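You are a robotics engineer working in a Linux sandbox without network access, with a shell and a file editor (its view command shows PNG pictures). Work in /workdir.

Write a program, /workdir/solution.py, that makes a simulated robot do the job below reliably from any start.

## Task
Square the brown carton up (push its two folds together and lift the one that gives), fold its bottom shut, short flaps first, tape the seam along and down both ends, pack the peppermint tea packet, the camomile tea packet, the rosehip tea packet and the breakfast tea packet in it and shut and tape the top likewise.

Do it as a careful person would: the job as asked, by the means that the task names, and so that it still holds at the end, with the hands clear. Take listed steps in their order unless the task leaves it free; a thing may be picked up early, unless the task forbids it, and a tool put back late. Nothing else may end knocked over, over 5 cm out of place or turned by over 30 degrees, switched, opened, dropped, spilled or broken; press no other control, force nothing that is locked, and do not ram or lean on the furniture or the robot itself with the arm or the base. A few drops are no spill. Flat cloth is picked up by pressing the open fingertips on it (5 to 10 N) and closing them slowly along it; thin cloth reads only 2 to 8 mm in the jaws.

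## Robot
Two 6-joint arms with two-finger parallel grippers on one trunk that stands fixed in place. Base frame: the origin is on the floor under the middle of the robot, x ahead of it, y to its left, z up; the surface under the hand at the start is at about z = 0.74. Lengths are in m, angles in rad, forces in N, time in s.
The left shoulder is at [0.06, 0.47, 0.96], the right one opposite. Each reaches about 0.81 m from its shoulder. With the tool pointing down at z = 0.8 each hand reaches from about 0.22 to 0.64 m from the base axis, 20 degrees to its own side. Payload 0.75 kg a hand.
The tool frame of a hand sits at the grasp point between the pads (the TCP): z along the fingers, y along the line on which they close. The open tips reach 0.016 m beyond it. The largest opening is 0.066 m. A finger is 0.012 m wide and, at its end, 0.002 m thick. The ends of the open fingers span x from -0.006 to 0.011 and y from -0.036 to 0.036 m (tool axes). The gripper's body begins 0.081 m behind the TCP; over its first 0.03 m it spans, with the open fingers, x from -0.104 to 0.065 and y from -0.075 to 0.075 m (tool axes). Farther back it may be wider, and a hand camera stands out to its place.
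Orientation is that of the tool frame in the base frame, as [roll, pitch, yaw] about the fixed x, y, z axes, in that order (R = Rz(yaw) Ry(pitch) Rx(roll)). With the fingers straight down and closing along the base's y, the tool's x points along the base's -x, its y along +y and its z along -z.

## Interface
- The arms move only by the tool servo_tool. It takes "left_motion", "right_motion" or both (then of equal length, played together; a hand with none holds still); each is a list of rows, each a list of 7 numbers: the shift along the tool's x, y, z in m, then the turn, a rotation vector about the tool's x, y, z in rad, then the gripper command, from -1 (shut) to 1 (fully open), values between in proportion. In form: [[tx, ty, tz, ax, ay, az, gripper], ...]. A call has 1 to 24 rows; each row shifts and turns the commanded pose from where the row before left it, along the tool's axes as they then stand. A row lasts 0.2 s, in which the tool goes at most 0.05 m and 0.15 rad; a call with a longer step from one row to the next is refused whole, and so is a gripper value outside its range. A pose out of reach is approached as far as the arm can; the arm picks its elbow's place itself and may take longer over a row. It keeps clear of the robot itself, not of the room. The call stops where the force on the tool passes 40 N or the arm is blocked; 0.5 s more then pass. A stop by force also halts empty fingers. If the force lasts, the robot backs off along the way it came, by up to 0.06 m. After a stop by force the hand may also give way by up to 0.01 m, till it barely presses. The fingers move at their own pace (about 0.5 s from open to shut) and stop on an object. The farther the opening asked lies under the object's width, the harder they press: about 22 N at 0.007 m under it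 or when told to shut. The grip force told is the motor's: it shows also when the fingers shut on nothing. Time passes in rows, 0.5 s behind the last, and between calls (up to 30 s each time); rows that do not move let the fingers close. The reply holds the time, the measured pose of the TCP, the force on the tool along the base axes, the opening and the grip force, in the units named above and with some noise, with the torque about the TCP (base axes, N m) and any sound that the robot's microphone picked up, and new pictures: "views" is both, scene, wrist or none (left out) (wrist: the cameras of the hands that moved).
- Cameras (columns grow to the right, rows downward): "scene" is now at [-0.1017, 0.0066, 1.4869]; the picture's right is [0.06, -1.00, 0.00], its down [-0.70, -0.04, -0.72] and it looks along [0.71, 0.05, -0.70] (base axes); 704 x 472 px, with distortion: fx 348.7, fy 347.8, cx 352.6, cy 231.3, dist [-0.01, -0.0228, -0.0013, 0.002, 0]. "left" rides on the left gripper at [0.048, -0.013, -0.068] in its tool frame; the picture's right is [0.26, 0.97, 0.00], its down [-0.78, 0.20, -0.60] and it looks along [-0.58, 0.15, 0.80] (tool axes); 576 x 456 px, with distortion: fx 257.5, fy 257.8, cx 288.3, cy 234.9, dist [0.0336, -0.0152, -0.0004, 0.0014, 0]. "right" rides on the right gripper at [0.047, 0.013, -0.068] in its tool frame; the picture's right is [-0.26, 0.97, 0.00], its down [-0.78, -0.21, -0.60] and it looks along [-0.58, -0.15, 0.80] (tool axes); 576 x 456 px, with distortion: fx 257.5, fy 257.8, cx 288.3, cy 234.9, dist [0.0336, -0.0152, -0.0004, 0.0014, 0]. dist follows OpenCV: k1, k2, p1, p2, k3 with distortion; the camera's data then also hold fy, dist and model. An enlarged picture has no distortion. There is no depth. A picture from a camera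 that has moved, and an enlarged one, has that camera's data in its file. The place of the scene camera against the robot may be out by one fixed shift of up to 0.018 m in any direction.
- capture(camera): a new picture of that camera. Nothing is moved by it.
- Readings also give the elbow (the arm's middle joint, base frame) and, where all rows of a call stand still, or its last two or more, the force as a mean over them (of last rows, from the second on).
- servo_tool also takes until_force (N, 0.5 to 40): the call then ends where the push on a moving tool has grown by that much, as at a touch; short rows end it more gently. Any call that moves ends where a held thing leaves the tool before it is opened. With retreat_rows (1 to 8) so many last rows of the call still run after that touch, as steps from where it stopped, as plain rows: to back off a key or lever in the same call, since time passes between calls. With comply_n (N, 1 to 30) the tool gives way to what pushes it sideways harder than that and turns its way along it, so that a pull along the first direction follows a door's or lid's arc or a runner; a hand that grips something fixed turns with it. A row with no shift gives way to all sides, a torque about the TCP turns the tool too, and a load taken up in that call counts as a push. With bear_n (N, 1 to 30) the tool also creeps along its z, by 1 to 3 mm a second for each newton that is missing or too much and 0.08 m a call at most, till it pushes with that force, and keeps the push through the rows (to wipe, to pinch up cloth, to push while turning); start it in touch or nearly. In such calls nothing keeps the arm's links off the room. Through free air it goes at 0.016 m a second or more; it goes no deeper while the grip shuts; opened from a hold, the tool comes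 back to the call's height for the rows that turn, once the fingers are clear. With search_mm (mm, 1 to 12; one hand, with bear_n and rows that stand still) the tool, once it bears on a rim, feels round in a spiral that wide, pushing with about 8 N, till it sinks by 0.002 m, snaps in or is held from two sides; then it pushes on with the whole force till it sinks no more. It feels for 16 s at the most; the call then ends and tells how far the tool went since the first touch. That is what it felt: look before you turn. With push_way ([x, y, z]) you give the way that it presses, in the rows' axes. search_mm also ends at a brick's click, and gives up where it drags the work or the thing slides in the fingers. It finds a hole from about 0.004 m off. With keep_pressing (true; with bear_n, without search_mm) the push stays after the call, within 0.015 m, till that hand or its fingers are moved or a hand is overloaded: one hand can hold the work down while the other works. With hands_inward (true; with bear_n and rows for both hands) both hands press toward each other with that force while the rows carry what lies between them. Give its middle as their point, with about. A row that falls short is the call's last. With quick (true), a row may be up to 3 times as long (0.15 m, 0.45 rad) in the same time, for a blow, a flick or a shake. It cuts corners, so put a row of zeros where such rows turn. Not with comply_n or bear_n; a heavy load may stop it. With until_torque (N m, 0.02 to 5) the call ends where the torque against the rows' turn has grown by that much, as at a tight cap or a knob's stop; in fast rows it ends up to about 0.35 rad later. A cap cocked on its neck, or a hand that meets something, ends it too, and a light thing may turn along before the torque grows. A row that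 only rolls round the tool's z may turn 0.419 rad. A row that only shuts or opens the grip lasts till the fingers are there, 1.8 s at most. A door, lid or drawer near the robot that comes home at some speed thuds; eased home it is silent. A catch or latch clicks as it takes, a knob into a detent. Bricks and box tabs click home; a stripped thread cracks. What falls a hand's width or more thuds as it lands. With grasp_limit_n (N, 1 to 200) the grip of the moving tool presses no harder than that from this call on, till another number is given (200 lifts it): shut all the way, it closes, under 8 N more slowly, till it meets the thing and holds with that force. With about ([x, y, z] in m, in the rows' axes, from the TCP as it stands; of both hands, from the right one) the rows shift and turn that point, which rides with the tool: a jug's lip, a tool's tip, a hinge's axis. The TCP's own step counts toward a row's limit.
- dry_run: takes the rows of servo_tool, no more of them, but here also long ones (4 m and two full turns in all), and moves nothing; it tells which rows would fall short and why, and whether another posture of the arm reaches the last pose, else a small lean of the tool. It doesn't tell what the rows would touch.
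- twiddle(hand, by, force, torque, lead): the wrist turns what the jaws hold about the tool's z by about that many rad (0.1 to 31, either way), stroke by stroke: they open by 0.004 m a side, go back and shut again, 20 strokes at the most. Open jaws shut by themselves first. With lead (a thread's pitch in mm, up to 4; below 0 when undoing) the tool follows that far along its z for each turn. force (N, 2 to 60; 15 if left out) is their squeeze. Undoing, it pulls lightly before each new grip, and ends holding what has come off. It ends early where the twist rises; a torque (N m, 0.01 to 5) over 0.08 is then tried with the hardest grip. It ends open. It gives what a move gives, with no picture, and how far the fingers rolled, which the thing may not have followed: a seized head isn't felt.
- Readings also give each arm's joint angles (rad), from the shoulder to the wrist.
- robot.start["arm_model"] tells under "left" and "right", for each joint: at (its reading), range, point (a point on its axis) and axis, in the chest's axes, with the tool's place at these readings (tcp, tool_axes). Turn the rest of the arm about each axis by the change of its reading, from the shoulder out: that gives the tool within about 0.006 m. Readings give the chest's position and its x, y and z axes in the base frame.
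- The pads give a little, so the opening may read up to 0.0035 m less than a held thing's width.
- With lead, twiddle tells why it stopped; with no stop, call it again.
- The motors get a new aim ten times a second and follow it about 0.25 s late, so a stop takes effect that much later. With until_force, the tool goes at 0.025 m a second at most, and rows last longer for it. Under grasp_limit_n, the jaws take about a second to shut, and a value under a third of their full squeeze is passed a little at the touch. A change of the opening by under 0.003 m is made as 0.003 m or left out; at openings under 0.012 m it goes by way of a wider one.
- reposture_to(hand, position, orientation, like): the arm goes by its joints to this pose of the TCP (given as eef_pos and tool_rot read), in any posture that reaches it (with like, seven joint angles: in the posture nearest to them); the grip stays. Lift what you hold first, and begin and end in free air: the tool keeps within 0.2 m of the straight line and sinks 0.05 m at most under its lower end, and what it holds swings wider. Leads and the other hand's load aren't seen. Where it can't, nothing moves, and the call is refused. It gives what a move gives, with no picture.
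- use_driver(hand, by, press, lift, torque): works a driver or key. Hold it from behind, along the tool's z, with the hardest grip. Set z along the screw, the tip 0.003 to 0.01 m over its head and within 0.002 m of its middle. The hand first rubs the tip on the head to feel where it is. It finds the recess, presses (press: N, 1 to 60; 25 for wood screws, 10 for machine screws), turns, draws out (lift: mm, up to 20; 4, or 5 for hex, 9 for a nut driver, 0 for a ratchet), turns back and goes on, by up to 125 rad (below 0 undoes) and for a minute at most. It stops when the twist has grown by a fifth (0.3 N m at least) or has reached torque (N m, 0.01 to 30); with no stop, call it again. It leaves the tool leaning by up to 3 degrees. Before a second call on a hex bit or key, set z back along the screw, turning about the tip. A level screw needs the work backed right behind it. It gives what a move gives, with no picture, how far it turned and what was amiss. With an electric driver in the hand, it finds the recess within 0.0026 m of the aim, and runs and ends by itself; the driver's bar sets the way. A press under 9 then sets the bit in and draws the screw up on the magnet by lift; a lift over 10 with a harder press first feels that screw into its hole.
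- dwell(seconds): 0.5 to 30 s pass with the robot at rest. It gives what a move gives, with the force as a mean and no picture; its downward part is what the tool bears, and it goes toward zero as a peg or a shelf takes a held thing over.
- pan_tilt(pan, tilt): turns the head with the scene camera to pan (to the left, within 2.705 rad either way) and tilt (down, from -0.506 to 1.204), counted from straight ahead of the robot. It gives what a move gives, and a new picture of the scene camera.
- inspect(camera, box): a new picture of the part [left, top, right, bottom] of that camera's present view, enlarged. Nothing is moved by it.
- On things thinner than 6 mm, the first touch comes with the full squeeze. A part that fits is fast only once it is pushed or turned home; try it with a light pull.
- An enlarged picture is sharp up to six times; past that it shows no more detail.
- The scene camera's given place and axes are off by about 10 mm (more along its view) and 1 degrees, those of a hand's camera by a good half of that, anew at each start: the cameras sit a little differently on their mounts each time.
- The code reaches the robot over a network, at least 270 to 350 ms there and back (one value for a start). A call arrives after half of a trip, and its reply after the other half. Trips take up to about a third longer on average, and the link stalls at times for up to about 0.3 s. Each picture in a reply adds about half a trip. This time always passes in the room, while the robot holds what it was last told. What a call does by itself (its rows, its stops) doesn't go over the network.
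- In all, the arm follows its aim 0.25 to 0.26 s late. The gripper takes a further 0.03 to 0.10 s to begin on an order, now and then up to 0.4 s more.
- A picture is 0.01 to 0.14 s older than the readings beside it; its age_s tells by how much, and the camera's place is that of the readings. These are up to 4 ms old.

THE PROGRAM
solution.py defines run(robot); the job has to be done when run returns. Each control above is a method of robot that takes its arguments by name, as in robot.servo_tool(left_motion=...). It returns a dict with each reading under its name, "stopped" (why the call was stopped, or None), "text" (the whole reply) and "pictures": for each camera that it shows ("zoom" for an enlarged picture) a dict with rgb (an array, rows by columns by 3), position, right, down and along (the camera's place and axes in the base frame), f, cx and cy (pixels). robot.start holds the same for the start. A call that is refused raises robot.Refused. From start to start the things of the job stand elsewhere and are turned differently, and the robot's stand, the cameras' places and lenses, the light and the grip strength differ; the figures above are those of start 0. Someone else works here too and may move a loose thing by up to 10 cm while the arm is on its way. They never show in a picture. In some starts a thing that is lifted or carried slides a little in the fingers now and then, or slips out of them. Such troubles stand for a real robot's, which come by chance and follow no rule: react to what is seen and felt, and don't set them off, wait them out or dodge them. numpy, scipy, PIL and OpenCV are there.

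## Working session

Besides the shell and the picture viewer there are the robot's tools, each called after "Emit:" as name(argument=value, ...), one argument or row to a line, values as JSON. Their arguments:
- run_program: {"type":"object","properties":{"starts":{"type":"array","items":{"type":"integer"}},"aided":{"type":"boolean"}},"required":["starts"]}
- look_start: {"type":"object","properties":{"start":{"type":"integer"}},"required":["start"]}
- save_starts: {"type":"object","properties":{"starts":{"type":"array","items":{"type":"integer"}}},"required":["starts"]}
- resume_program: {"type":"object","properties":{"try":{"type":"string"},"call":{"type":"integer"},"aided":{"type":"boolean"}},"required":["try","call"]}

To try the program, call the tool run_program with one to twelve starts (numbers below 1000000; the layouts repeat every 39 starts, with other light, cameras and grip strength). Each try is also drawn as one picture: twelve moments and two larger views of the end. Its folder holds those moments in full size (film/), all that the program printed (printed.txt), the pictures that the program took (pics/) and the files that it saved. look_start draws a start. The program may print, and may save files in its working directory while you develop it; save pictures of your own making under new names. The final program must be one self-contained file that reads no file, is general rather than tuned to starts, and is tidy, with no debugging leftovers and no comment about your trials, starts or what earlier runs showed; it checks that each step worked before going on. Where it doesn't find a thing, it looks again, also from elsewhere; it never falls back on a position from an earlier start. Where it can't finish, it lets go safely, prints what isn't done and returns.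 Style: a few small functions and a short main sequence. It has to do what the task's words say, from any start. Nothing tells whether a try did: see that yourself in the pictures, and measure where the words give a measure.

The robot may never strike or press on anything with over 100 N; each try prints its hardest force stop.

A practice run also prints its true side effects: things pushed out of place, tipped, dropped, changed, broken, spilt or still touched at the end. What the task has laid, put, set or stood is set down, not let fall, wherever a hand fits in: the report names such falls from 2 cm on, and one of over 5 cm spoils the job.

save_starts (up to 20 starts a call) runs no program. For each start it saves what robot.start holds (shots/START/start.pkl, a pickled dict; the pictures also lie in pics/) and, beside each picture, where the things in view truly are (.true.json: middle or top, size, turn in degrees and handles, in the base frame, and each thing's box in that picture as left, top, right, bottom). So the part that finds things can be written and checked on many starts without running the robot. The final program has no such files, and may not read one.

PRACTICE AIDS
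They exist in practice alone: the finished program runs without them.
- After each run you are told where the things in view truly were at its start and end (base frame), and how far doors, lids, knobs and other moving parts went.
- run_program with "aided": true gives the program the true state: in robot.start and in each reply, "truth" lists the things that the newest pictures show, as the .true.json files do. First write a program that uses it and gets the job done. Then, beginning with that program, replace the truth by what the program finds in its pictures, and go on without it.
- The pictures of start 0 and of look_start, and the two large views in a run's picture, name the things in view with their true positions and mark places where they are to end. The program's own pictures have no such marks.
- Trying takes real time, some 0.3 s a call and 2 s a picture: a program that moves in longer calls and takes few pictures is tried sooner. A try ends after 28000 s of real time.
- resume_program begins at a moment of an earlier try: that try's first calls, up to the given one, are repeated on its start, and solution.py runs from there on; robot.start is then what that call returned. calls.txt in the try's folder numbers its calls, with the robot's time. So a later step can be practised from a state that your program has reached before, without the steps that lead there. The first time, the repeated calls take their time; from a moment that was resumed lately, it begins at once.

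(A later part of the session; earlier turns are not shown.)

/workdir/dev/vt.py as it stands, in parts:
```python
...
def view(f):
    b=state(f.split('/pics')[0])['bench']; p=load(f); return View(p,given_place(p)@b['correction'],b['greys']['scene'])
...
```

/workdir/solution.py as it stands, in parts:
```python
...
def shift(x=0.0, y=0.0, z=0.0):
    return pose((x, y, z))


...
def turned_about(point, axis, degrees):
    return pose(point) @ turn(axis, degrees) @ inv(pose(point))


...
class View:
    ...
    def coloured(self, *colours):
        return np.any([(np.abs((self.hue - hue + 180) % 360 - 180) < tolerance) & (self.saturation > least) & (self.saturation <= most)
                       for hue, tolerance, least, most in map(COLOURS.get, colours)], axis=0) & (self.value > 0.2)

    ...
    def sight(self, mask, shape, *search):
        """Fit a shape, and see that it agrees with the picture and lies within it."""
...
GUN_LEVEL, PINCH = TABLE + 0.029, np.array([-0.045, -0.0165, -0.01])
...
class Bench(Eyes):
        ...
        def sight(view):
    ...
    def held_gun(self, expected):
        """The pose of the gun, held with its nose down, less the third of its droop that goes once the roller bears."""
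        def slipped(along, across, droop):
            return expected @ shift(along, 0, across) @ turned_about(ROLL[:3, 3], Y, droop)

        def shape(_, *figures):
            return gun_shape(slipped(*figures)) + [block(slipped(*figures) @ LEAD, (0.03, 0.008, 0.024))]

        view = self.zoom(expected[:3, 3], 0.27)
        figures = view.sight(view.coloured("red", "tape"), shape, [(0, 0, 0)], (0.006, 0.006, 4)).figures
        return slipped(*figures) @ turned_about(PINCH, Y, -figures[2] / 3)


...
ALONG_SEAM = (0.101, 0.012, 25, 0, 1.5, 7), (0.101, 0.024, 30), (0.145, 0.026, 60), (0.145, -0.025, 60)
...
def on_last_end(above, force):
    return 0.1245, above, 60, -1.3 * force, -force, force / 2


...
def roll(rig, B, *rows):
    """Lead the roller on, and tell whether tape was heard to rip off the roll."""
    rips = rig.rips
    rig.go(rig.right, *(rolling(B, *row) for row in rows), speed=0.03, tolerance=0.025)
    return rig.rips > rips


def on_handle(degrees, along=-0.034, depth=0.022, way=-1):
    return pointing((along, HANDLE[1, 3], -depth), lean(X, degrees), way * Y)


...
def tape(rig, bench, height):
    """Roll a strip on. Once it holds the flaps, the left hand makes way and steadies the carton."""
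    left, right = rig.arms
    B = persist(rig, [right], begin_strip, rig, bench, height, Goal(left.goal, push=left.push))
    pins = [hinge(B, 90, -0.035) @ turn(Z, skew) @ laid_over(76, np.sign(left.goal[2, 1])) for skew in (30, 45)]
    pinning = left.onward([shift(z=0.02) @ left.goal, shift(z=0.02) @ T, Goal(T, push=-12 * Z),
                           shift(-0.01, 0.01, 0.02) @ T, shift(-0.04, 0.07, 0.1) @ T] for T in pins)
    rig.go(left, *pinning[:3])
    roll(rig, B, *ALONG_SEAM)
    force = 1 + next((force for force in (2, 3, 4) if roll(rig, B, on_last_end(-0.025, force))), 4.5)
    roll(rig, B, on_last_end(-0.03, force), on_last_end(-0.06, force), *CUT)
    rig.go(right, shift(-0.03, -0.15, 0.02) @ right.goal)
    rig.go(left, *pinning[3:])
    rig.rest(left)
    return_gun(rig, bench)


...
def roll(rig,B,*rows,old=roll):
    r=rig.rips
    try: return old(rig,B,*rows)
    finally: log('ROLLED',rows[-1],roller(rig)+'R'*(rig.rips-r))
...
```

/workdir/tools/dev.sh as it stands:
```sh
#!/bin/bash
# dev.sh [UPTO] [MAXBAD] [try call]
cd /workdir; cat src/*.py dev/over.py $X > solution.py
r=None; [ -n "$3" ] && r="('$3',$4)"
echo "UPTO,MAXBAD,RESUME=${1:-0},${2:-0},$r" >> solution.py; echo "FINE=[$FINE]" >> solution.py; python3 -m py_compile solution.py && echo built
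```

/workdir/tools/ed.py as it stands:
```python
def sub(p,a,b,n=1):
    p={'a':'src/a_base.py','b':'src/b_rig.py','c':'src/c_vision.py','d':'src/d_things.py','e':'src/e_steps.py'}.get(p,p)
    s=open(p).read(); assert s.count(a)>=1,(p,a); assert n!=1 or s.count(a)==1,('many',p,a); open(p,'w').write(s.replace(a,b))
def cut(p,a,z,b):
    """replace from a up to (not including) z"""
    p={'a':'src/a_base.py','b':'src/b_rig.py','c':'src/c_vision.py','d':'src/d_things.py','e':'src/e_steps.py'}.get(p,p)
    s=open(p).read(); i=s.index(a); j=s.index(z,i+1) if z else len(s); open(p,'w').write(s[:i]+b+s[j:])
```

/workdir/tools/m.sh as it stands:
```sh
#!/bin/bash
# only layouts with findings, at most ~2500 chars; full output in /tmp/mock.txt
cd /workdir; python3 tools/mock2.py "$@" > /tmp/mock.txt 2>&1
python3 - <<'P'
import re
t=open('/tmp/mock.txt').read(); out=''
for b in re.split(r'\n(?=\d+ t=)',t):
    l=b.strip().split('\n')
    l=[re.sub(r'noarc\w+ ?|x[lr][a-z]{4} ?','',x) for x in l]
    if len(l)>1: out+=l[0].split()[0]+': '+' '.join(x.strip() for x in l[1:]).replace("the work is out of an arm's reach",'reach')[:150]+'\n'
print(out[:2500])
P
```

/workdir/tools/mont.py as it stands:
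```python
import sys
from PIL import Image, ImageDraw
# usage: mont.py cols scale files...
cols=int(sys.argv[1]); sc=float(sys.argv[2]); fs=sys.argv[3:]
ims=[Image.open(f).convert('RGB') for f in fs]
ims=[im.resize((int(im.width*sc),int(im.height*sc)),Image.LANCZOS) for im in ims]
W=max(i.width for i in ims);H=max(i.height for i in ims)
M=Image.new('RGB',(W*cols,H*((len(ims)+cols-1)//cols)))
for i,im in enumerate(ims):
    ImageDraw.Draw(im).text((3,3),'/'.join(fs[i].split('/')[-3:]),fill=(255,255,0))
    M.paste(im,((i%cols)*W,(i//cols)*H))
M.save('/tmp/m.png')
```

```bash
cd /workdir && python3 - <<'P'
exec(open('tools/ed.py').read())
sub('d','''        """The pose of the gun, held with its nose down, less the third of its droop that goes once the roller bears."""''','''        """The pose of the gun, held with its nose down, allowing for the way it swings back once the roller bears."""''')
sub('d','''        figures = view.sight(view.coloured("red", "tape"), shape, [(0, 0, 0)], (0.006, 0.006, 4)).figures
        return slipped(*figures) @ turned_about(PINCH, Y, -figures[2] / 3)
''','''        along, across, droop = view.sight(view.coloured("red", "tape"), shape, [(0, 0, 0)], (0.006, 0.006, 4)).figures
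        return slipped(along, across + 0.002 + 0.0013 * droop, droop)
''')
sub('e','''def on_handle(''','''def land(rig, B):
    """Press the roller on the last end, ever harder and then to either side, till the tape is heard to take."""
    for aside, force in ((0, 2), (0, 3.5), (0.008, 4), (-0.008, 4), (0, 4.5)):
        if roll(rig, B @ shift(y=aside), ALONG_SEAM[-1], on_last_end(-0.025, force)):
            break
    return B @ shift(y=aside), force + 1


def on_handle(''')
sub('e','''    force = 1 + next((force for force in (2, 3, 4) if roll(rig, B, on_last_end(-0.025, force))), 4.5)
''','''    B, force = land(rig, B)
''')
P
tools/m.sh; tools/dev.sh 0 9 && cp solution.py /tmp/v076.py
```

```text
built
```

Emit:
run_program(
  starts=[126,128,129,130,131,132,133,134,135,136,137,138],
  aided=true,
)

```text
start 126: the program ran to its end; ended at 1340 s after 500 calls; force stops 0; side effects: none; picture: runs/076_start126/film.png
truly, at the start (base frame, m): brown carton middle [0.331, -0.183, 0.742], turned -81.0 degrees; peppermint tea packet middle [0.372, 0.075, 0.759], turned 65.0 degrees; brown carton inside top [0.29, -0.189, 0.818], turned -81.0 degrees; camomile tea packet middle [0.338, 0.189, 0.759], turned -72.0 degrees; rosehip tea packet middle [0.528, -0.035, 0.759], turned -100.0 degrees; breakfast tea packet middle [0.521, 0.087, 0.759], turned -16.0 degrees; brown carton left wall middle [0.326, -0.148, 0.748], turned to 2.0 degrees (shut 90.0, open 0.0); brown carton back wall middle [0.354, -0.331, 0.751], turned to 178.0 degrees (shut 90.0, open 0.0); brown carton left top flap middle [0.408, -0.136, 0.748], turned to 0.0 degrees (shut 90.0, open 0.0); brown carton front top flap middle [0.417, -0.17, 0.742], turned to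 0.0 degrees (shut 90.0, open 0.0); brown carton back top flap middle [0.439, -0.318, 0.751], turned to 0.0 degrees (shut 90.0, open 0.0); brown carton left bottom flap middle [0.245, -0.16, 0.748], turned to 0.0 degrees (shut 90.0, open 0.0); brown carton front bottom flap middle [0.246, -0.196, 0.742], turned to 0.0 degrees (shut 90.0, open 0.0); brown carton back bottom flap middle [0.268, -0.344, 0.751], turned to 0.0 degrees (shut 90.0, open 0.0); leaflet middle [0.694, -0.126, 0.873], turned -87.0 degrees
truly, at the end (base frame, m): brown carton middle [0.422, -0.057, 0.79], turned -35.0 degrees; peppermint tea packet middle [0.438, -0.186, 0.766], turned -127.0 degrees; camomile tea packet middle [0.303, -0.087, 0.766], turned 60.0 degrees; rosehip tea packet middle [0.349, -0.116, 0.765], turned 59.0 degrees; breakfast tea packet middle [0.391, -0.148, 0.765], turned 57.0 degrees; red tape gun middle [0.399, -0.607, 0.769], turned -8.0 degrees
truly, parts that move: brown carton left wall turns from 90 (shut) to 0 (open) degrees: 2 at the start, 2 to 135 on the way, 87.5 at the end; brown carton back wall turns from 90 (shut) to 0 (open) degrees: 178 at the start, 45 to 178 on the way, 92.5 at the end; brown carton left top flap turns from 90 (shut) to 0 (open) degrees: 0 at the start, 0 to 90.8 on the way, 89.8 at the end; brown carton front top flap turns from 90 (shut) to 0 (open) degrees: 0 at the start, -1.8 to 90.3 on the way, 90.2 at the end; brown carton back top flap turns from 90 (shut) to 0 (open) degrees: 0 at the start, 0 to 90.3 on the way, 90 at the end; brown carton left bottom flap turns from 90 (shut) to 0 (open) degrees: 0 at the start, 0 to 103.3 on the way, 89.7 at the end; brown carton front bottom flap turns from 90 (shut) to 0 (open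) degrees: 0 at the start, -1.5 to 90.6 on the way, 90 at the end; brown carton back bottom flap turns from 90 (shut) to 0 (open) degrees: 0 at the start, -1.5 to 90.3 on the way, 90 at the end
seal: the tape does not cover the seam and both ends
The carton is packed and taped.

start 128: the program ran to its end; ended at 1159 s after 433 calls; force stops 0; side effects: none; picture: runs/076_start128/film.png
truly, at the start (base frame, m): brown carton middle [0.412, 0.011, 0.742], turned -108.0 degrees; peppermint tea packet middle [0.383, 0.338, 0.759], turned 164.0 degrees; brown carton inside top [0.372, 0.025, 0.818], turned -108.0 degrees; camomile tea packet middle [0.378, 0.232, 0.759], turned 153.0 degrees; rosehip tea packet middle [0.248, 0.301, 0.759], turned 78.0 degrees; breakfast tea packet middle [0.536, 0.202, 0.759], turned 42.0 degrees; brown carton front bottom flap middle [0.33, 0.038, 0.742], turned to 0.0 degrees (shut 90.0, open 0.0); brown carton back bottom flap middle [0.284, -0.104, 0.751], turned to 0.0 degrees (shut 90.0, open 0.0); brown carton back wall middle [0.366, -0.131, 0.751], turned to 178.0 degrees (shut 90.0, open 0.0); brown carton left bottom flap middle [0.345, 0.07, 0.748], turned to 0.0 degrees (shut 90.0, open 0.0); brown carton left wall middle [0.423, 0.045, 0.748], turned to 2.0 degrees (shut 90.0, open 0.0); brown carton front top flap middle [0.494, -0.015, 0.742], turned to 0.0 degrees (shut 90.0, open 0.0); brown carton back top flap middle [0.448, -0.158, 0.751], turned to 0.0 degrees (shut 90.0, open 0.0); brown carton left top flap middle [0.501, 0.019, 0.748], turned to 0.0 degrees (shut 90.0, open 0.0); leaflet middle [0.721, -0.006, 0.873], turned -97.0 degrees
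truly, at the end (base frame, m): brown carton middle [0.42, -0.045, 0.79], turned -33.0 degrees; peppermint tea packet middle [0.439, -0.175, 0.766], turned -125.0 degrees; camomile tea packet middle [0.298, -0.082, 0.766], turned -120.0 degrees; rosehip tea packet middle [0.345, -0.11, 0.765], turned -121.0 degrees; breakfast tea packet middle [0.388, -0.141, 0.765], turned -121.0 degrees; red tape gun middle [0.484, -0.407, 0.769], turned 13.0 degrees
truly, parts that move: brown carton front bottom flap turns from 90 (shut) to 0 (open) degrees: 0 at the start, -1.5 to 90.7 on the way, 90 at the end; brown carton back bottom flap turns from 90 (shut) to 0 (open) degrees: 0 at the start, -1.5 to 90.3 on the way, 90 at the end; brown carton back wall turns from 90 (shut) to 0 (open) degrees: 178 at the start, 45 to 178 on the way, 92.5 at the end; brown carton left bottom flap turns from 90 (shut) to 0 (open) degrees: 0 at the start, 0 to 104.3 on the way, 89.7 at the end; brown carton left wall turns from 90 (shut) to 0 (open) degrees: 2 at the start, 2 to 135 on the way, 87.5 at the end; brown carton front top flap turns from 90 (shut) to 0 (open) degrees: 0 at the start, -0.7 to 90.4 on the way, 90.2 at the end; brown carton back top flap turns from 90 (shut) to 0 (open) degrees: 0 at the start, -0.1 to 90.3 on the way, 90.1 at the end; brown carton left top flap turns from 90 (shut) to 0 (open) degrees: 0 at the start, 0 to 92.8 on the way, 89.9 at the end
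The carton is packed and taped.

start 129: the program ran to its end; ended at 1098 s after 422 calls; force stops 0; side effects: none; picture: runs/076_start129/film.png
truly, at the start (base frame, m): peppermint tea packet middle [0.457, 0.197, 0.759], turned 175.0 degrees; brown carton inside top [0.424, -0.064, 0.818], turned -101.0 degrees; camomile tea packet middle [0.383, 0.313, 0.759], turned -64.0 degrees; rosehip tea packet middle [0.56, 0.288, 0.759], turned 74.0 degrees; breakfast tea packet middle [0.573, 0.109, 0.759], turned 35.0 degrees; brown carton left bottom flap middle [0.392, -0.021, 0.748], turned to 0.0 degrees (shut 90.0, open 0.0); brown carton front bottom flap middle [0.381, -0.055, 0.742], turned to 0.0 degrees (shut 90.0, open 0.0); brown carton left wall middle [0.473, -0.038, 0.748], turned to 2.0 degrees (shut 90.0, open 0.0); brown carton back bottom flap middle [0.351, -0.202, 0.751], turned to 0.0 degrees (shut 90.0, open 0.0); brown carton back wall middle [0.436, -0.219, 0.751], turned to 178.0 degrees (shut 90.0, open 0.0); brown carton left top flap middle [0.553, -0.054, 0.748], turned to 0.0 degrees (shut 90.0, open 0.0); brown carton front top flap middle [0.55, -0.089, 0.742], turned to 0.0 degrees (shut 90.0, open 0.0); brown carton back top flap middle [0.521, -0.236, 0.751], turned to 0.0 degrees (shut 90.0, open 0.0)
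truly, at the end (base frame, m): brown carton middle [0.474, -0.053, 0.79], turned -34.0 degrees; peppermint tea packet middle [0.49, -0.182, 0.766], turned 52.0 degrees; camomile tea packet middle [0.352, -0.089, 0.766], turned -120.0 degrees; rosehip tea packet middle [0.399, -0.113, 0.766], turned 58.0 degrees; breakfast tea packet middle [0.441, -0.145, 0.765], turned -123.0 degrees; red tape gun middle [0.56, -0.461, 0.769], turned 9.0 degrees
truly, parts that move: brown carton left bottom flap turns from 90 (shut) to 0 (open) degrees: 0 at the start, 0 to 103.5 on the way, 89.7 at the end; brown carton front bottom flap turns from 90 (shut) to 0 (open) degrees: 0 at the start, -1.8 to 90.6 on the way, 90 at the end; brown carton left wall turns from 90 (shut) to 0 (open) degrees: 2 at the start, 2 to 135 on the way, 87.5 at the end; brown carton back bottom flap turns from 90 (shut) to 0 (open) degrees: 0 at the start, -1.5 to 90.3 on the way, 90 at the end; brown carton back wall turns from 90 (shut) to 0 (open) degrees: 178 at the start, 45 to 178 on the way, 92.5 at the end; brown carton left top flap turns from 90 (shut) to 0 (open) degrees: 0 at the start, 0 to 92.7 on the way, 89.7 at the end; brown carton front top flap turns from 90 (shut) to 0 (open) degrees: 0 at the start, -0.3 to 90.3 on the way, 89.4 at the end; brown carton back top flap turns from 90 (shut) to 0 (open) degrees: 0 at the start, 0 to 90.3 on the way, 90 at the end
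seal: a move was stopped: stopped in row 12 (right hand): the held thing left the tool; the commanded pose is now the measured one
The carton is packed and taped.

start 130: the program ran to its end; ended at 1181 s after 451 calls; force stops 0; side effects: none; picture: runs/076_start130/film.png
truly, at the start (base frame, m): brown carton middle [0.403, -0.193, 0.742], turned -118.0 degrees; peppermint tea packet middle [0.236, -0.035, 0.759], turned -79.0 degrees; brown carton inside top [0.365, -0.173, 0.818], turned -118.0 degrees; camomile tea packet middle [0.303, 0.117, 0.759], turned -74.0 degrees; rosehip tea packet middle [0.432, 0.06, 0.759], turned -105.0 degrees; breakfast tea packet middle [0.572, 0.087, 0.759], turned -20.0 degrees; brown carton left wall middle [0.419, -0.161, 0.748], turned to 2.0 degrees (shut 90.0, open 0.0); brown carton front bottom flap middle [0.326, -0.152, 0.742], turned to 0.0 degrees (shut 90.0, open 0.0); brown carton left bottom flap middle [0.346, -0.123, 0.748], turned to 0.0 degrees (shut 90.0, open 0.0); brown carton back wall middle [0.333, -0.325, 0.751], turned to 178.0 degrees (shut 90.0, open 0.0); brown carton back bottom flap middle [0.257, -0.285, 0.751], turned to 0.0 degrees (shut 90.0, open 0.0); brown carton front top flap middle [0.479, -0.233, 0.742], turned to 0.0 degrees (shut 90.0, open 0.0); brown carton left top flap middle [0.492, -0.2, 0.748], turned to 0.0 degrees (shut 90.0, open 0.0); brown carton back top flap middle [0.409, -0.365, 0.751], turned to 0.0 degrees (shut 90.0, open 0.0); leaflet middle [0.717, -0.231, 0.873], turned -86.0 degrees
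truly, at the end (base frame, m): brown carton middle [0.413, -0.053, 0.79], turned -33.0 degrees; peppermint tea packet middle [0.433, -0.181, 0.766], turned -124.0 degrees; camomile tea packet middle [0.295, -0.083, 0.766], turned 59.0 degrees; rosehip tea packet middle [0.338, -0.112, 0.766], turned -123.0 degrees; breakfast tea packet middle [0.378, -0.145, 0.765], turned 57.0 degrees; red tape gun middle [0.495, -0.595, 0.769], turned 6.0 degrees
truly, parts that move: brown carton left wall turns from 90 (shut) to 0 (open) degrees: 2 at the start, 2 to 135 on the way, 87.5 at the end; brown carton front bottom flap turns from 90 (shut) to 0 (open) degrees: 0 at the start, -1.5 to 90.7 on the way, 90 at the end; brown carton left bottom flap turns from 90 (shut) to 0 (open) degrees: 0 at the start, 0 to 104.4 on the way, 89.7 at the end; brown carton back wall turns from 90 (shut) to 0 (open) degrees: 178 at the start, 45 to 178 on the way, 92.5 at the end; brown carton back bottom flap turns from 90 (shut) to 0 (open) degrees: 0 at the start, -1.5 to 90.3 on the way, 90 at the end; brown carton front top flap turns from 90 (shut) to 0 (open) degrees: 0 at the start, -0.6 to 90.3 on the way, 89.9 at the end; brown carton left top flap turns from 90 (shut) to 0 (open) degrees: 0 at the start, 0 to 91.3 on the way, 89.7 at the end; brown carton back top flap turns from 90 (shut) to 0 (open) degrees: 0 at the start, 0 to 90.3 on the way, 90 at the end
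lay ready: the peppermint tea has been moved
The carton is packed and taped.

start 131: the program ran to its end; ended at 1041 s after 394 calls; force stops 0; side effects: none; picture: runs/076_start131/film.png
truly, at the start (base frame, m): brown carton middle [0.414, -0.104, 0.742], turned -74.0 degrees; peppermint tea packet middle [0.327, 0.077, 0.759], turned 38.0 degrees; brown carton inside top [0.373, -0.115, 0.818], turned -74.0 degrees; camomile tea packet middle [0.347, 0.291, 0.759], turned -89.0 degrees; rosehip tea packet middle [0.515, 0.193, 0.759], turned 173.0 degrees; breakfast tea packet middle [0.447, 0.294, 0.759], turned -120.0 degrees; brown carton left bottom flap middle [0.325, -0.093, 0.748], turned to 0.0 degrees (shut 90.0, open 0.0); brown carton front bottom flap middle [0.33, -0.127, 0.742], turned to 0.0 degrees (shut 90.0, open 0.0); brown carton left wall middle [0.404, -0.07, 0.748], turned to 2.0 degrees (shut 90.0, open 0.0); brown carton left top flap middle [0.483, -0.048, 0.748], turned to 0.0 degrees (shut 90.0, open 0.0); brown carton front top flap middle [0.497, -0.081, 0.742], turned to 0.0 degrees (shut 90.0, open 0.0); brown carton back bottom flap middle [0.371, -0.272, 0.751], turned to 0.0 degrees (shut 90.0, open 0.0); brown carton back wall middle [0.454, -0.248, 0.751], turned to 178.0 degrees (shut 90.0, open 0.0); brown carton back top flap middle [0.537, -0.225, 0.751], turned to 0.0 degrees (shut 90.0, open 0.0)
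truly, at the end (base frame, m): brown carton middle [0.413, -0.053, 0.79], turned -34.0 degrees; peppermint tea packet middle [0.43, -0.183, 0.766], turned 54.0 degrees; camomile tea packet middle [0.292, -0.087, 0.766], turned -121.0 degrees; rosehip tea packet middle [0.337, -0.115, 0.766], turned -123.0 degrees; breakfast tea packet middle [0.382, -0.143, 0.765], turned -124.0 degrees
truly, parts that move: brown carton left bottom flap turns from 90 (shut) to 0 (open) degrees: 0 at the start, 0 to 103.7 on the way, 89.7 at the end; brown carton front bottom flap turns from 90 (shut) to 0 (open) degrees: 0 at the start, -1.5 to 90.7 on the way, 90 at the end; brown carton left wall turns from 90 (shut) to 0 (open) degrees: 2 at the start, 2 to 135 on the way, 87.5 at the end; brown carton left top flap turns from 90 (shut) to 0 (open) degrees: 0 at the start, 0 to 90 on the way, 89.9 at the end; brown carton front top flap turns from 90 (shut) to 0 (open) degrees: 0 at the start, -0.4 to 90.3 on the way, 90.2 at the end; brown carton back bottom flap turns from 90 (shut) to 0 (open) degrees: 0 at the start, -1.5 to 90.3 on the way, 90 at the end; brown carton back wall turns from 90 (shut) to 0 (open) degrees: 178 at the start, 45 to 178 on the way, 92.5 at the end; brown carton back top flap turns from 90 (shut) to 0 (open) degrees: 0 at the start, 0 to 90.3 on the way, 90.1 at the end
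The carton is packed and taped.

start 132: the program ran to its end; ended at 1130 s after 451 calls; force stops 0; side effects: none; picture: runs/076_start132/film.png
truly, at the start (base frame, m): brown carton middle [0.345, -0.204, 0.742], turned -91.0 degrees; peppermint tea packet middle [0.286, 0.254, 0.759], turned -119.0 degrees; brown carton inside top [0.303, -0.203, 0.818], turned -91.0 degrees; camomile tea packet middle [0.251, 0.095, 0.759], turned -64.0 degrees; rosehip tea packet middle [0.376, 0.043, 0.759], turned 96.0 degrees; breakfast tea packet middle [0.397, 0.17, 0.759], turned 123.0 degrees; brown carton left bottom flap middle [0.264, -0.167, 0.748], turned to 0.0 degrees (shut 90.0, open 0.0); brown carton left wall middle [0.346, -0.169, 0.748], turned to 2.0 degrees (shut 90.0, open 0.0); brown carton front bottom flap middle [0.259, -0.202, 0.742], turned to 0.0 degrees (shut 90.0, open 0.0); brown carton left top flap middle [0.429, -0.171, 0.748], turned to 0.0 degrees (shut 90.0, open 0.0); brown carton front top flap middle [0.432, -0.206, 0.742], turned to 0.0 degrees (shut 90.0, open 0.0); brown carton back bottom flap middle [0.256, -0.352, 0.751], turned to 0.0 degrees (shut 90.0, open 0.0); brown carton back wall middle [0.342, -0.354, 0.751], turned to 178.0 degrees (shut 90.0, open 0.0); brown carton back top flap middle [0.428, -0.356, 0.751], turned to 0.0 degrees (shut 90.0, open 0.0); leaflet middle [0.643, -0.143, 0.873], turned -82.0 degrees
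truly, at the end (base frame, m): brown carton middle [0.418, -0.049, 0.79], turned -33.0 degrees; peppermint tea packet middle [0.439, -0.177, 0.766], turned -125.0 degrees; camomile tea packet middle [0.299, -0.084, 0.766], turned 62.0 degrees; rosehip tea packet middle [0.344, -0.111, 0.766], turned -121.0 degrees; breakfast tea packet middle [0.385, -0.144, 0.765], turned -123.0 degrees; red tape gun middle [0.394, -0.546, 0.769], turned 0.0 degrees
truly, parts that move: brown carton left bottom flap turns from 90 (shut) to 0 (open) degrees: 0 at the start, 0 to 102.6 on the way, 89.7 at the end; brown carton left wall turns from 90 (shut) to 0 (open) degrees: 2 at the start, 2 to 135 on the way, 87.7 at the end; brown carton front bottom flap turns from 90 (shut) to 0 (open) degrees: 0 at the start, -1.5 to 90.6 on the way, 90 at the end; brown carton left top flap turns from 90 (shut) to 0 (open) degrees: 0 at the start, 0 to 92.9 on the way, 89.7 at the end; brown carton front top flap turns from 90 (shut) to 0 (open) degrees: 0 at the start, -0.8 to 90.4 on the way, 89.1 at the end; brown carton back bottom flap turns from 90 (shut) to 0 (open) degrees: 0 at the start, -1.5 to 90.3 on the way, 90 at the end; brown carton back wall turns from 90 (shut) to 0 (open) degrees: 178 at the start, 45 to 178 on the way, 92.3 at the end; brown carton back top flap turns from 90 (shut) to 0 (open) degrees: 0 at the start, 0 to 90.3 on the way, 90 at the end
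The carton is packed and taped.

start 133: the program ran to its end; ended at 1098 s after 424 calls; force stops 0; side effects: none; picture: runs/076_start133/film.png
truly, at the start (base frame, m): peppermint tea packet middle [0.341, 0.193, 0.759], turned 104.0 degrees; brown carton inside top [0.302, -0.065, 0.818], turned -74.0 degrees; camomile tea packet middle [0.273, 0.33, 0.759], turned 9.0 degrees; rosehip tea packet middle [0.509, 0.073, 0.759], turned -30.0 degrees; breakfast tea packet middle [0.475, 0.303, 0.759], turned 97.0 degrees; brown carton left wall middle [0.333, -0.019, 0.748], turned to 2.0 degrees (shut 90.0, open 0.0); brown carton left top flap middle [0.412, 0.004, 0.748], turned to 0.0 degrees (shut 90.0, open 0.0); brown carton front top flap middle [0.425, -0.028, 0.742], turned to 0.0 degrees (shut 90.0, open 0.0); brown carton left bottom flap middle [0.254, -0.043, 0.748], turned to 0.0 degrees (shut 90.0, open 0.0); brown carton front bottom flap middle [0.26, -0.077, 0.742], turned to 0.0 degrees (shut 90.0, open 0.0); brown carton back wall middle [0.385, -0.197, 0.751], turned to 178.0 degrees (shut 90.0, open 0.0); brown carton back top flap middle [0.468, -0.172, 0.751], turned to 0.0 degrees (shut 90.0, open 0.0); brown carton back bottom flap middle [0.302, -0.221, 0.751], turned to 0.0 degrees (shut 90.0, open 0.0); leaflet middle [0.71, -0.028, 0.873], turned -88.0 degrees
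truly, at the end (base frame, m): brown carton middle [0.416, -0.053, 0.79], turned -34.0 degrees; peppermint tea packet middle [0.433, -0.183, 0.766], turned 54.0 degrees; camomile tea packet middle [0.297, -0.082, 0.766], turned 58.0 degrees; rosehip tea packet middle [0.34, -0.112, 0.766], turned 57.0 degrees; breakfast tea packet middle [0.383, -0.144, 0.765], turned 55.0 degrees; red tape gun middle [0.459, -0.482, 0.769], turned 3.0 degrees
truly, parts that move: brown carton left wall turns from 90 (shut) to 0 (open) degrees: 2 at the start, 2 to 135 on the way, 87.6 at the end; brown carton left top flap turns from 90 (shut) to 0 (open) degrees: 0 at the start, 0 to 94 on the way, 89.7 at the end; brown carton front top flap turns from 90 (shut) to 0 (open) degrees: 0 at the start, -0.6 to 90.4 on the way, 90 at the end; brown carton left bottom flap turns from 90 (shut) to 0 (open) degrees: 0 at the start, 0 to 104.5 on the way, 89.7 at the end; brown carton front bottom flap turns from 90 (shut) to 0 (open) degrees: 0 at the start, -1.5 to 90.7 on the way, 90 at the end; brown carton back wall turns from 90 (shut) to 0 (open) degrees: 178 at the start, 45 to 178 on the way, 92.4 at the end; brown carton back top flap turns from 90 (shut) to 0 (open) degrees: 0 at the start, 0 to 90.2 on the way, 89.8 at the end; brown carton back bottom flap turns from 90 (shut) to 0 (open) degrees: 0 at the start, -1.5 to 90.3 on the way, 90 at the end
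lay ready: the peppermint tea has been moved
The carton is packed and taped.

start 134: the program ran to its end; ended at 1133 s after 448 calls; force stops 0; side effects: none; picture: runs/076_start134/film.png
truly, at the start (base frame, m): brown carton middle [0.43, -0.204, 0.742], turned -82.0 degrees; peppermint tea packet middle [0.262, -0.028, 0.759], turned -108.0 degrees; brown carton inside top [0.388, -0.21, 0.818], turned -82.0 degrees; camomile tea packet middle [0.321, 0.104, 0.759], turned 34.0 degrees; rosehip tea packet middle [0.36, 0.216, 0.759], turned -65.0 degrees; breakfast tea packet middle [0.461, 0.057, 0.759], turned -98.0 degrees; brown carton left bottom flap middle [0.343, -0.181, 0.748], turned to 0.0 degrees (shut 90.0, open 0.0); brown carton front bottom flap middle [0.345, -0.216, 0.742], turned to 0.0 degrees (shut 90.0, open 0.0); brown carton left wall middle [0.425, -0.169, 0.748], turned to 2.0 degrees (shut 90.0, open 0.0); brown carton left top flap middle [0.507, -0.157, 0.748], turned to 0.0 degrees (shut 90.0, open 0.0); brown carton front top flap middle [0.515, -0.191, 0.742], turned to 0.0 degrees (shut 90.0, open 0.0); brown carton back bottom flap middle [0.366, -0.364, 0.751], turned to 0.0 degrees (shut 90.0, open 0.0); brown carton back wall middle [0.452, -0.352, 0.751], turned to 178.0 degrees (shut 90.0, open 0.0); brown carton back top flap middle [0.537, -0.339, 0.751], turned to 0.0 degrees (shut 90.0, open 0.0); leaflet middle [0.687, -0.124, 0.873], turned -75.0 degrees
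truly, at the end (base frame, m): brown carton middle [0.417, -0.051, 0.79], turned -33.0 degrees; peppermint tea packet middle [0.438, -0.179, 0.766], turned 56.0 degrees; camomile tea packet middle [0.298, -0.083, 0.766], turned -120.0 degrees; rosehip tea packet middle [0.342, -0.113, 0.766], turned 58.0 degrees; breakfast tea packet middle [0.385, -0.144, 0.765], turned -123.0 degrees; red tape gun middle [0.448, -0.537, 0.769], turned 28.0 degrees
truly, parts that move: brown carton left bottom flap turns from 90 (shut) to 0 (open) degrees: 0 at the start, 0 to 104.3 on the way, 89.7 at the end; brown carton front bottom flap turns from 90 (shut) to 0 (open) degrees: 0 at the start, -1.5 to 90.7 on the way, 90 at the end; brown carton left wall turns from 90 (shut) to 0 (open) degrees: 2 at the start, 2 to 135 on the way, 87.5 at the end; brown carton left top flap turns from 90 (shut) to 0 (open) degrees: 0 at the start, 0 to 94.7 on the way, 89.9 at the end; brown carton front top flap turns from 90 (shut) to 0 (open) degrees: 0 at the start, -0.6 to 90.4 on the way, 90.2 at the end; brown carton back bottom flap turns from 90 (shut) to 0 (open) degrees: 0 at the start, -1.5 to 90.3 on the way, 90 at the end; brown carton back wall turns from 90 (shut) to 0 (open) degrees: 178 at the start, 45 to 178 on the way, 92.5 at the end; brown carton back top flap turns from 90 (shut) to 0 (open) degrees: 0 at the start, 0 to 90.3 on the way, 90.2 at the end
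The carton is packed and taped.

start 135: the program ran to its end; ended at 1248 s after 468 calls; force stops 0; side effects: none; picture: runs/076_start135/film.png
truly, at the start (base frame, m): brown carton middle [0.443, -0.196, 0.742], turned -93.0 degrees; peppermint tea packet middle [0.391, 0.05, 0.759], turned 37.0 degrees; brown carton inside top [0.401, -0.194, 0.818], turned -93.0 degrees; camomile tea packet middle [0.324, 0.218, 0.759], turned -65.0 degrees; rosehip tea packet middle [0.562, -0.04, 0.759], turned 39.0 degrees; breakfast tea packet middle [0.446, 0.151, 0.759], turned -159.0 degrees; brown carton left bottom flap middle [0.363, -0.157, 0.748], turned to 0.0 degrees (shut 90.0, open 0.0); brown carton front bottom flap middle [0.357, -0.192, 0.742], turned to 0.0 degrees (shut 90.0, open 0.0); brown carton left wall middle [0.445, -0.161, 0.748], turned to 2.0 degrees (shut 90.0, open 0.0); brown carton back bottom flap middle [0.349, -0.341, 0.751], turned to 0.0 degrees (shut 90.0, open 0.0); brown carton left top flap middle [0.527, -0.166, 0.748], turned to 0.0 degrees (shut 90.0, open 0.0); brown carton front top flap middle [0.529, -0.201, 0.742], turned to 0.0 degrees (shut 90.0, open 0.0); brown carton back wall middle [0.435, -0.346, 0.751], turned to 178.0 degrees (shut 90.0, open 0.0); brown carton back top flap middle [0.521, -0.351, 0.751], turned to 0.0 degrees (shut 90.0, open 0.0)
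truly, at the end (base frame, m): brown carton middle [0.416, -0.064, 0.79], turned -34.0 degrees; peppermint tea packet middle [0.434, -0.192, 0.766], turned -126.0 degrees; camomile tea packet middle [0.293, -0.099, 0.766], turned -122.0 degrees; rosehip tea packet middle [0.342, -0.121, 0.766], turned 55.0 degrees; breakfast tea packet middle [0.376, -0.161, 0.765], turned 55.0 degrees; red tape gun middle [0.518, -0.605, 0.769], turned 4.0 degrees
truly, parts that move: brown carton left bottom flap turns from 90 (shut) to 0 (open) degrees: 0 at the start, 0 to 102 on the way, 89.7 at the end; brown carton front bottom flap turns from 90 (shut) to 0 (open) degrees: 0 at the start, -1.5 to 90.5 on the way, 89.9 at the end; brown carton left wall turns from 90 (shut) to 0 (open) degrees: 2 at the start, 2 to 135 on the way, 87.5 at the end; brown carton back bottom flap turns from 90 (shut) to 0 (open) degrees: 0 at the start, -1.5 to 90.3 on the way, 89.9 at the end; brown carton left top flap turns from 90 (shut) to 0 (open) degrees: 0 at the start, 0 to 90 on the way, 89.7 at the end; brown carton front top flap turns from 90 (shut) to 0 (open) degrees: 0 at the start, -2.2 to 90.3 on the way, 89.4 at the end; brown carton back wall turns from 90 (shut) to 0 (open) degrees: 178 at the start, 45 to 178 on the way, 92.5 at the end; brown carton back top flap turns from 90 (shut) to 0 (open) degrees: 0 at the start, -0.6 to 90.3 on the way, 90 at the end
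seal: the tape does not cover the seam and both ends
The carton is packed and taped.

start 136: the program ran to its end; ended at 1288 s after 510 calls; force stops 0; side effects: none; picture: runs/076_start136/film.png
truly, at the start (base frame, m): brown carton middle [0.375, -0.027, 0.742], turned -75.0 degrees; peppermint tea packet middle [0.281, 0.209, 0.759], turned 27.0 degrees; brown carton inside top [0.334, -0.038, 0.818], turned -75.0 degrees; camomile tea packet middle [0.329, 0.301, 0.759], turned 176.0 degrees; rosehip tea packet middle [0.453, 0.17, 0.759], turned 129.0 degrees; breakfast tea packet middle [0.463, 0.282, 0.759], turned 7.0 degrees; brown carton left wall middle [0.366, 0.007, 0.748], turned to 2.0 degrees (shut 90.0, open 0.0); brown carton left bottom flap middle [0.286, -0.015, 0.748], turned to 0.0 degrees (shut 90.0, open 0.0); brown carton front bottom flap middle [0.292, -0.049, 0.742], turned to 0.0 degrees (shut 90.0, open 0.0); brown carton left top flap middle [0.446, 0.028, 0.748], turned to 0.0 degrees (shut 90.0, open 0.0); brown carton front top flap middle [0.458, -0.005, 0.742], turned to 0.0 degrees (shut 90.0, open 0.0); brown carton back wall middle [0.414, -0.172, 0.751], turned to 178.0 degrees (shut 90.0, open 0.0); brown carton back bottom flap middle [0.33, -0.194, 0.751], turned to 0.0 degrees (shut 90.0, open 0.0); brown carton back top flap middle [0.497, -0.15, 0.751], turned to 0.0 degrees (shut 90.0, open 0.0); red tape gun middle [0.485, -0.356, 0.769], turned 16.0 degrees; leaflet middle [0.756, -0.005, 0.873], turned -99.0 degrees
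truly, at the end (base frame, m): brown carton middle [0.419, -0.053, 0.79], turned -35.0 degrees; peppermint tea packet middle [0.435, -0.182, 0.766], turned -127.0 degrees; camomile tea packet middle [0.298, -0.086, 0.766], turned 60.0 degrees; rosehip tea packet middle [0.344, -0.113, 0.765], turned -122.0 degrees; breakfast tea packet middle [0.386, -0.145, 0.765], turned -123.0 degrees
truly, parts that move: brown carton left wall turns from 90 (shut) to 0 (open) degrees: 2 at the start, 2 to 135 on the way, 87.5 at the end; brown carton left bottom flap turns from 90 (shut) to 0 (open) degrees: 0 at the start, 0 to 103.9 on the way, 89.7 at the end; brown carton front bottom flap turns from 90 (shut) to 0 (open) degrees: 0 at the start, -1.5 to 90.6 on the way, 90 at the end; brown carton left top flap turns from 90 (shut) to 0 (open) degrees: 0 at the start, 0 to 93.4 on the way, 89.9 at the end; brown carton front top flap turns from 90 (shut) to 0 (open) degrees: 0 at the start, -0.8 to 90.4 on the way, 90.2 at the end; brown carton back wall turns from 90 (shut) to 0 (open) degrees: 178 at the start, 45 to 178 on the way, 92.5 at the end; brown carton back bottom flap turns from 90 (shut) to 0 (open) degrees: 0 at the start, -1.5 to 90.3 on the way, 90 at the end; brown carton back top flap turns from 90 (shut) to 0 (open) degrees: 0 at the start, -0.3 to 90.3 on the way, 90.1 at the end
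lay ready: the peppermint tea has been moved
seal: the tape does not cover the seam and both ends
The carton is packed and taped.

start 137: the program ran to its end; ended at 1159 s after 445 calls; force stops 0; side effects: none; picture: runs/076_start137/film.png
truly, at the start (base frame, m): peppermint tea packet middle [0.297, 0.142, 0.759], turned 135.0 degrees; brown carton inside top [0.404, -0.067, 0.818], turned -97.0 degrees; camomile tea packet middle [0.329, 0.266, 0.759], turned -98.0 degrees; rosehip tea packet middle [0.414, 0.108, 0.759], turned -150.0 degrees; breakfast tea packet middle [0.384, 0.384, 0.759], turned 49.0 degrees; brown carton left bottom flap middle [0.368, -0.027, 0.748], turned to 0.0 degrees (shut 90.0, open 0.0); brown carton front bottom flap middle [0.36, -0.061, 0.742], turned to 0.0 degrees (shut 90.0, open 0.0); brown carton left wall middle [0.45, -0.037, 0.748], turned to 2.0 degrees (shut 90.0, open 0.0); brown carton back bottom flap middle [0.343, -0.21, 0.751], turned to 0.0 degrees (shut 90.0, open 0.0); brown carton left top flap middle [0.532, -0.046, 0.748], turned to 0.0 degrees (shut 90.0, open 0.0); brown carton back wall middle [0.428, -0.22, 0.751], turned to 178.0 degrees (shut 90.0, open 0.0); brown carton front top flap middle [0.531, -0.081, 0.742], turned to 0.0 degrees (shut 90.0, open 0.0); brown carton back top flap middle [0.514, -0.23, 0.751], turned to 0.0 degrees (shut 90.0, open 0.0); leaflet middle [0.689, -0.069, 0.873], turned -97.0 degrees
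truly, at the end (base frame, m): brown carton middle [0.42, -0.061, 0.79], turned -35.0 degrees; peppermint tea packet middle [0.438, -0.187, 0.766], turned -126.0 degrees; camomile tea packet middle [0.3, -0.09, 0.766], turned -121.0 degrees; rosehip tea packet middle [0.344, -0.12, 0.766], turned 57.0 degrees; breakfast tea packet middle [0.388, -0.148, 0.765], turned 57.0 degrees; red tape gun middle [0.409, -0.428, 0.769], turned -16.0 degrees
truly, parts that move: brown carton left bottom flap turns from 90 (shut) to 0 (open) degrees: 0 at the start, 0 to 103.2 on the way, 89.7 at the end; brown carton front bottom flap turns from 90 (shut) to 0 (open) degrees: 0 at the start, -1.5 to 90.6 on the way, 90 at the end; brown carton left wall turns from 90 (shut) to 0 (open) degrees: 2 at the start, 2 to 135 on the way, 87.5 at the end; brown carton back bottom flap turns from 90 (shut) to 0 (open) degrees: 0 at the start, -1.5 to 90.3 on the way, 90 at the end; brown carton left top flap turns from 90 (shut) to 0 (open) degrees: 0 at the start, 0 to 90.6 on the way, 89.9 at the end; brown carton back wall turns from 90 (shut) to 0 (open) degrees: 178 at the start, 45 to 178 on the way, 92.5 at the end; brown carton front top flap turns from 90 (shut) to 0 (open) degrees: 0 at the start, -0.8 to 90.3 on the way, 90.2 at the end; brown carton back top flap turns from 90 (shut) to 0 (open) degrees: 0 at the start, 0 to 90.3 on the way, 90.1 at the end
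The carton is packed and taped.

start 138: the program ran to its end; ended at 1161 s after 465 calls; force stops 0; side effects: none; picture: runs/076_start138/film.png
truly, at the start (base frame, m): brown carton middle [0.421, -0.065, 0.742], turned -90.0 degrees; peppermint tea packet middle [0.513, 0.145, 0.759], turned 112.0 degrees; brown carton inside top [0.379, -0.066, 0.818], turned -90.0 degrees; camomile tea packet middle [0.391, 0.203, 0.759], turned 142.0 degrees; rosehip tea packet middle [0.612, 0.119, 0.759], turned -65.0 degrees; breakfast tea packet middle [0.517, 0.277, 0.759], turned -174.0 degrees; brown carton front bottom flap middle [0.335, -0.066, 0.742], turned to 0.0 degrees (shut 90.0, open 0.0); brown carton left bottom flap middle [0.338, -0.031, 0.748], turned to 0.0 degrees (shut 90.0, open 0.0); brown carton back bottom flap middle [0.336, -0.216, 0.751], turned to 0.0 degrees (shut 90.0, open 0.0); brown carton left wall middle [0.421, -0.03, 0.748], turned to 2.0 degrees (shut 90.0, open 0.0); brown carton back wall middle [0.422, -0.215, 0.751], turned to 178.0 degrees (shut 90.0, open 0.0); brown carton left top flap middle [0.503, -0.029, 0.748], turned to 0.0 degrees (shut 90.0, open 0.0); brown carton front top flap middle [0.507, -0.064, 0.742], turned to 0.0 degrees (shut 90.0, open 0.0); brown carton back top flap middle [0.509, -0.214, 0.751], turned to 0.0 degrees (shut 90.0, open 0.0)
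truly, at the end (base frame, m): brown carton middle [0.428, -0.045, 0.79], turned -33.0 degrees; peppermint tea packet middle [0.448, -0.176, 0.766], turned -124.0 degrees; camomile tea packet middle [0.309, -0.08, 0.766], turned -120.0 degrees; rosehip tea packet middle [0.355, -0.108, 0.766], turned 58.0 degrees; breakfast tea packet middle [0.397, -0.14, 0.765], turned 57.0 degrees; red tape gun middle [0.561, -0.474, 0.769], turned -11.0 degrees
truly, parts that move: brown carton front bottom flap turns from 90 (shut) to 0 (open) degrees: 0 at the start, -1.5 to 90.6 on the way, 90 at the end; brown carton left bottom flap turns from 90 (shut) to 0 (open) degrees: 0 at the start, 0 to 103.1 on the way, 89.7 at the end; brown carton back bottom flap turns from 90 (shut) to 0 (open) degrees: 0 at the start, -1.5 to 90.3 on the way, 90 at the end; brown carton left wall turns from 90 (shut) to 0 (open) degrees: 2 at the start, 2 to 135 on the way, 87.5 at the end; brown carton back wall turns from 90 (shut) to 0 (open) degrees: 178 at the start, 45 to 178 on the way, 92.5 at the end; brown carton left top flap turns from 90 (shut) to 0 (open) degrees: 0 at the start, 0 to 95.1 on the way, 89.7 at the end; brown carton front top flap turns from 90 (shut) to 0 (open) degrees: 0 at the start, -0.5 to 90.4 on the way, 89.6 at the end; brown carton back top flap turns from 90 (shut) to 0 (open) degrees: 0 at the start, -0.1 to 90.3 on the way, 90 at the end
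lay ready: the rosehip tea has been moved
lay ready: a move was stopped: stopped in row 5 (left hand): the held thing left the tool; the commanded pose is now the measured one
lay ready: a move was stopped: stopped in row 4 (left hand): the held thing left the tool; the commanded pose is now the measured one
The carton is packed and taped.
```

```bash
cd /workdir; mkdir -p backup/src_076 && cp src/*.py backup/src_076/; python3 tools/lat.py 076; for s in 126 135 136; do echo == $s; grep -h "TAPE\|PRINT" runs/076_start$s/log.txt | grep -B2 "does not cover" | cut -c1-70 | grep -v PRINT; done; grep -B4 -A14 TROUBLE runs/076_start129/log.txt | sed 's/,t90.*//' | cut -c1-130
```

```text
076_132 T box-3,0 -8 -3 -10.1 -1 -4 2 0 R 
076_132 B box-2,0 -8 -2 -9.2 -6 -6 0 -3 R 
076_129 T box-2,1 -7 -2 -7.9 -1 -3 2 1 R 
076_135 B box7,1 -5 -1 -6.7 -2 -5 3 1 R 
076_135 T box6,1 -5 -2 -6.5 -2 -4 3 1 R 
076_138 B box0,0 -7 1 -6.0 0 -2 11 12 R 
076_138 T box-1,0 -8 -2 -6.0 1 -2 8 5 R 
076_135 B box6,2 -6 -3 -5.2 3 -1 5 6 R BAD
076_130 T box2,1 -4 3 -4.7 2 -6 1 2 1 R 
076_129 B box-2,1 -5 0 -3.9 5 5 16 15 15 22 4 R 
076_134 T box-3,1 -4 5 -1.1 0 -2 2 0 R 
076_126 B box-1,2 -1 6 -1.0 -1 -7 -3 -15 -17 -11 R BAD
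076_128 B box-5,1 -4 5 -1.0 -2 -3 3 -7 -11 -4 R 
076_137 B box2,2 -5 6 -1.0 3 1 8 6 R 
076_126 B box1,1 -3 6 -0.9 -4 -5 3 -8 -11 R 
076_128 T box-7,1 -3 5 -0.9 -3 -6 -1 -5 -24 -17 R 
076_133 B box-1,1 -4 5 -0.8 3 -1 3 2 -1 R 
076_137 T box2,2 -4 5 -0.6 -2 -4 2 5 3 8 R 
076_136 B box4,1 -3 6 -0.5 -1 -1 7 1 R 
076_134 B box-2,2 -4 4 -0.3 1 -1 2 0 R 
076_131 B box2,1 -2 4 -0.2 1 -2 4 4 R 
076_133 T box-2,0 -3 4 -0.2 -3 -6 5 2 -2 R 
076_136 T box2,0 -3 6 -0.2 -5 -6 4 2 R 
076_131 T box1,1 -2 5 -0.1 -1 -2 3 4 2 R 
076_136 B box2,1 -3 5 0.0 -1 1 9 5 R BAD
076_126 T box-0,1 -3 5 0.1 -6 -4 6 0 -1 1 -19 R 
076_130 B box4,1 0 2 0.5 -2 0 6 3 R 
0 [-1.98 -0.07  1.61] 2.6
1 [-3.81  0.09  2.22] 2.4
2 [3.11 0.01 2.04] 3.7
3 [ 0.65 -0.24  0.24] 5.7
== 126
[217] TAPE seam True 29 19 13 13 17 23 29 35 40 44 47 48
[217] TAPE near False 26 25 21
== 135
[200] TAPE seam True 33 30 24 19 14 13 17 22 29 34 37 42
[200] TAPE near False 32 24 21
== 136
[242] TAPE seam True 15 12 13 18 24 31 36 39 45 48 49 48
[242] TAPE near False 62 58 18
[181] L1362 r:397,-277,1004 e=2,1,-0 w=22 F=5,3,-0 
[182] L1363 l:407,11,1016 e=1,-1,-2 w=0 F=6,-5,-1 | box 484,-58,864,146.0
   [185] >> ['heard: thud', 'stopped in row 12 (right hand): the held thing left the tool; the commanded pose is now the measured 
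[185] L1365/1329 SWEEP right cross=False dq=[ 0.006 -0.079 -0.043 -0.103  0.051 -0.018] to [-0.13   0.266  2.251  2.153  0.277  0.
TROUBLE at [1601, 1471, 1365, 1329, 326, 1545, 307, 284, 1519, 249]
PRINT seal: a move was stopped: stopped in row 12 (right hand): the held thing left the tool; the commanded pose is now the measur
[186] L1441 l:291,541,1068 e=0,0,0 w=0 F=0,1,1 r:546,-466,896 e=1,-1,1 w=0 F=1,-1,1 | box 484,-58,864,146.0
[187] L1450 r:544,-465,892 e=-2,0,-3 w=0 F=1,1,2 
[188] L1451 r:460,-482,980 e=1,4,0 w=0 F=4,-0,-1 
[193] see carton  437,-119,-33 (90, 90, 90, 90)  box 484,-58,864,146.0
[194] see carton  437,-119,-33 (90, 90, 90, 90)  box 484,-58,864,146.0
[195] TAPE seam True 14 12 14 18 23 28 32 36 42 45 46 51
[195] TAPE near True 73 69 67
[198] TAPE far True 37 27 32
=== 9 make_room () call 198 t=536.1
[199] see packet ('peppermint tea',) 440,394,89  true 447,393,89.0 
[200] see packet ('camomile tea',) 377,314,116  true 383,313,-64.0 
[201] see packet ('rosehip tea',) 554,290,74  true 560,288,74.0 
[202] see packet ('breakfast tea',) 470,275,89  true 476,274,-90.0 
```

```bash
cd /workdir && cat tools/pic.py; grep -h "see gun" runs/076_start129/log.txt; ls runs/076_start136/pics | tail -3; python3 tools/pic.py 3 0.7 076_126:217 076_135:200 076_136:242
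```

```text
#!/usr/bin/env python3
# pic.py cols scale run_start:call ...  -> /tmp/m.png  (picture taken by that call)
import sys,glob,subprocess,re
out=[]
for a in sys.argv[3:]:
    r,c=a.split(':'); r='/workdir/runs/'+r.replace('_','_start'); L=[l for l in open(r+'/calls.txt') if re.match(r'\s*\d+',l)]
    kind='zoom' if 'inspect' in L[int(c)-1] else 'scene' if 'pan_tilt' in L[int(c)-1] else 'hand'
    key={'zoom':'inspect','scene':'pan_tilt','hand':'capture'}[kind]; later=sum(key in l for l in L[int(c):])
    F=sorted((f for f in glob.glob(r+'/pics/*.png') if (kind in f if kind!='hand' else 'left' in f or 'right' in f)),key=lambda f:int(f.split('/')[-1].split('_')[0]))
    out.append(F[-1-later])
print(*[f.split('/')[-1] for f in out]); subprocess.run(['python3','/workdir/tools/mont.py',*sys.argv[1:3],*out])
[24] see gun  554,-456,11  true 558,-461,11.0 
[154] see gun  554,-455,11  true 558,-461,11.0 
[371] see gun  646,-489,50   
[409] see gun  651,-490,48   
[422] see gun  557,-455,9  true 560,-461,9.0 
560_right.png
563_zoom.json
563_zoom.png
254_zoom.png 235_zoom.png 281_zoom.png
```

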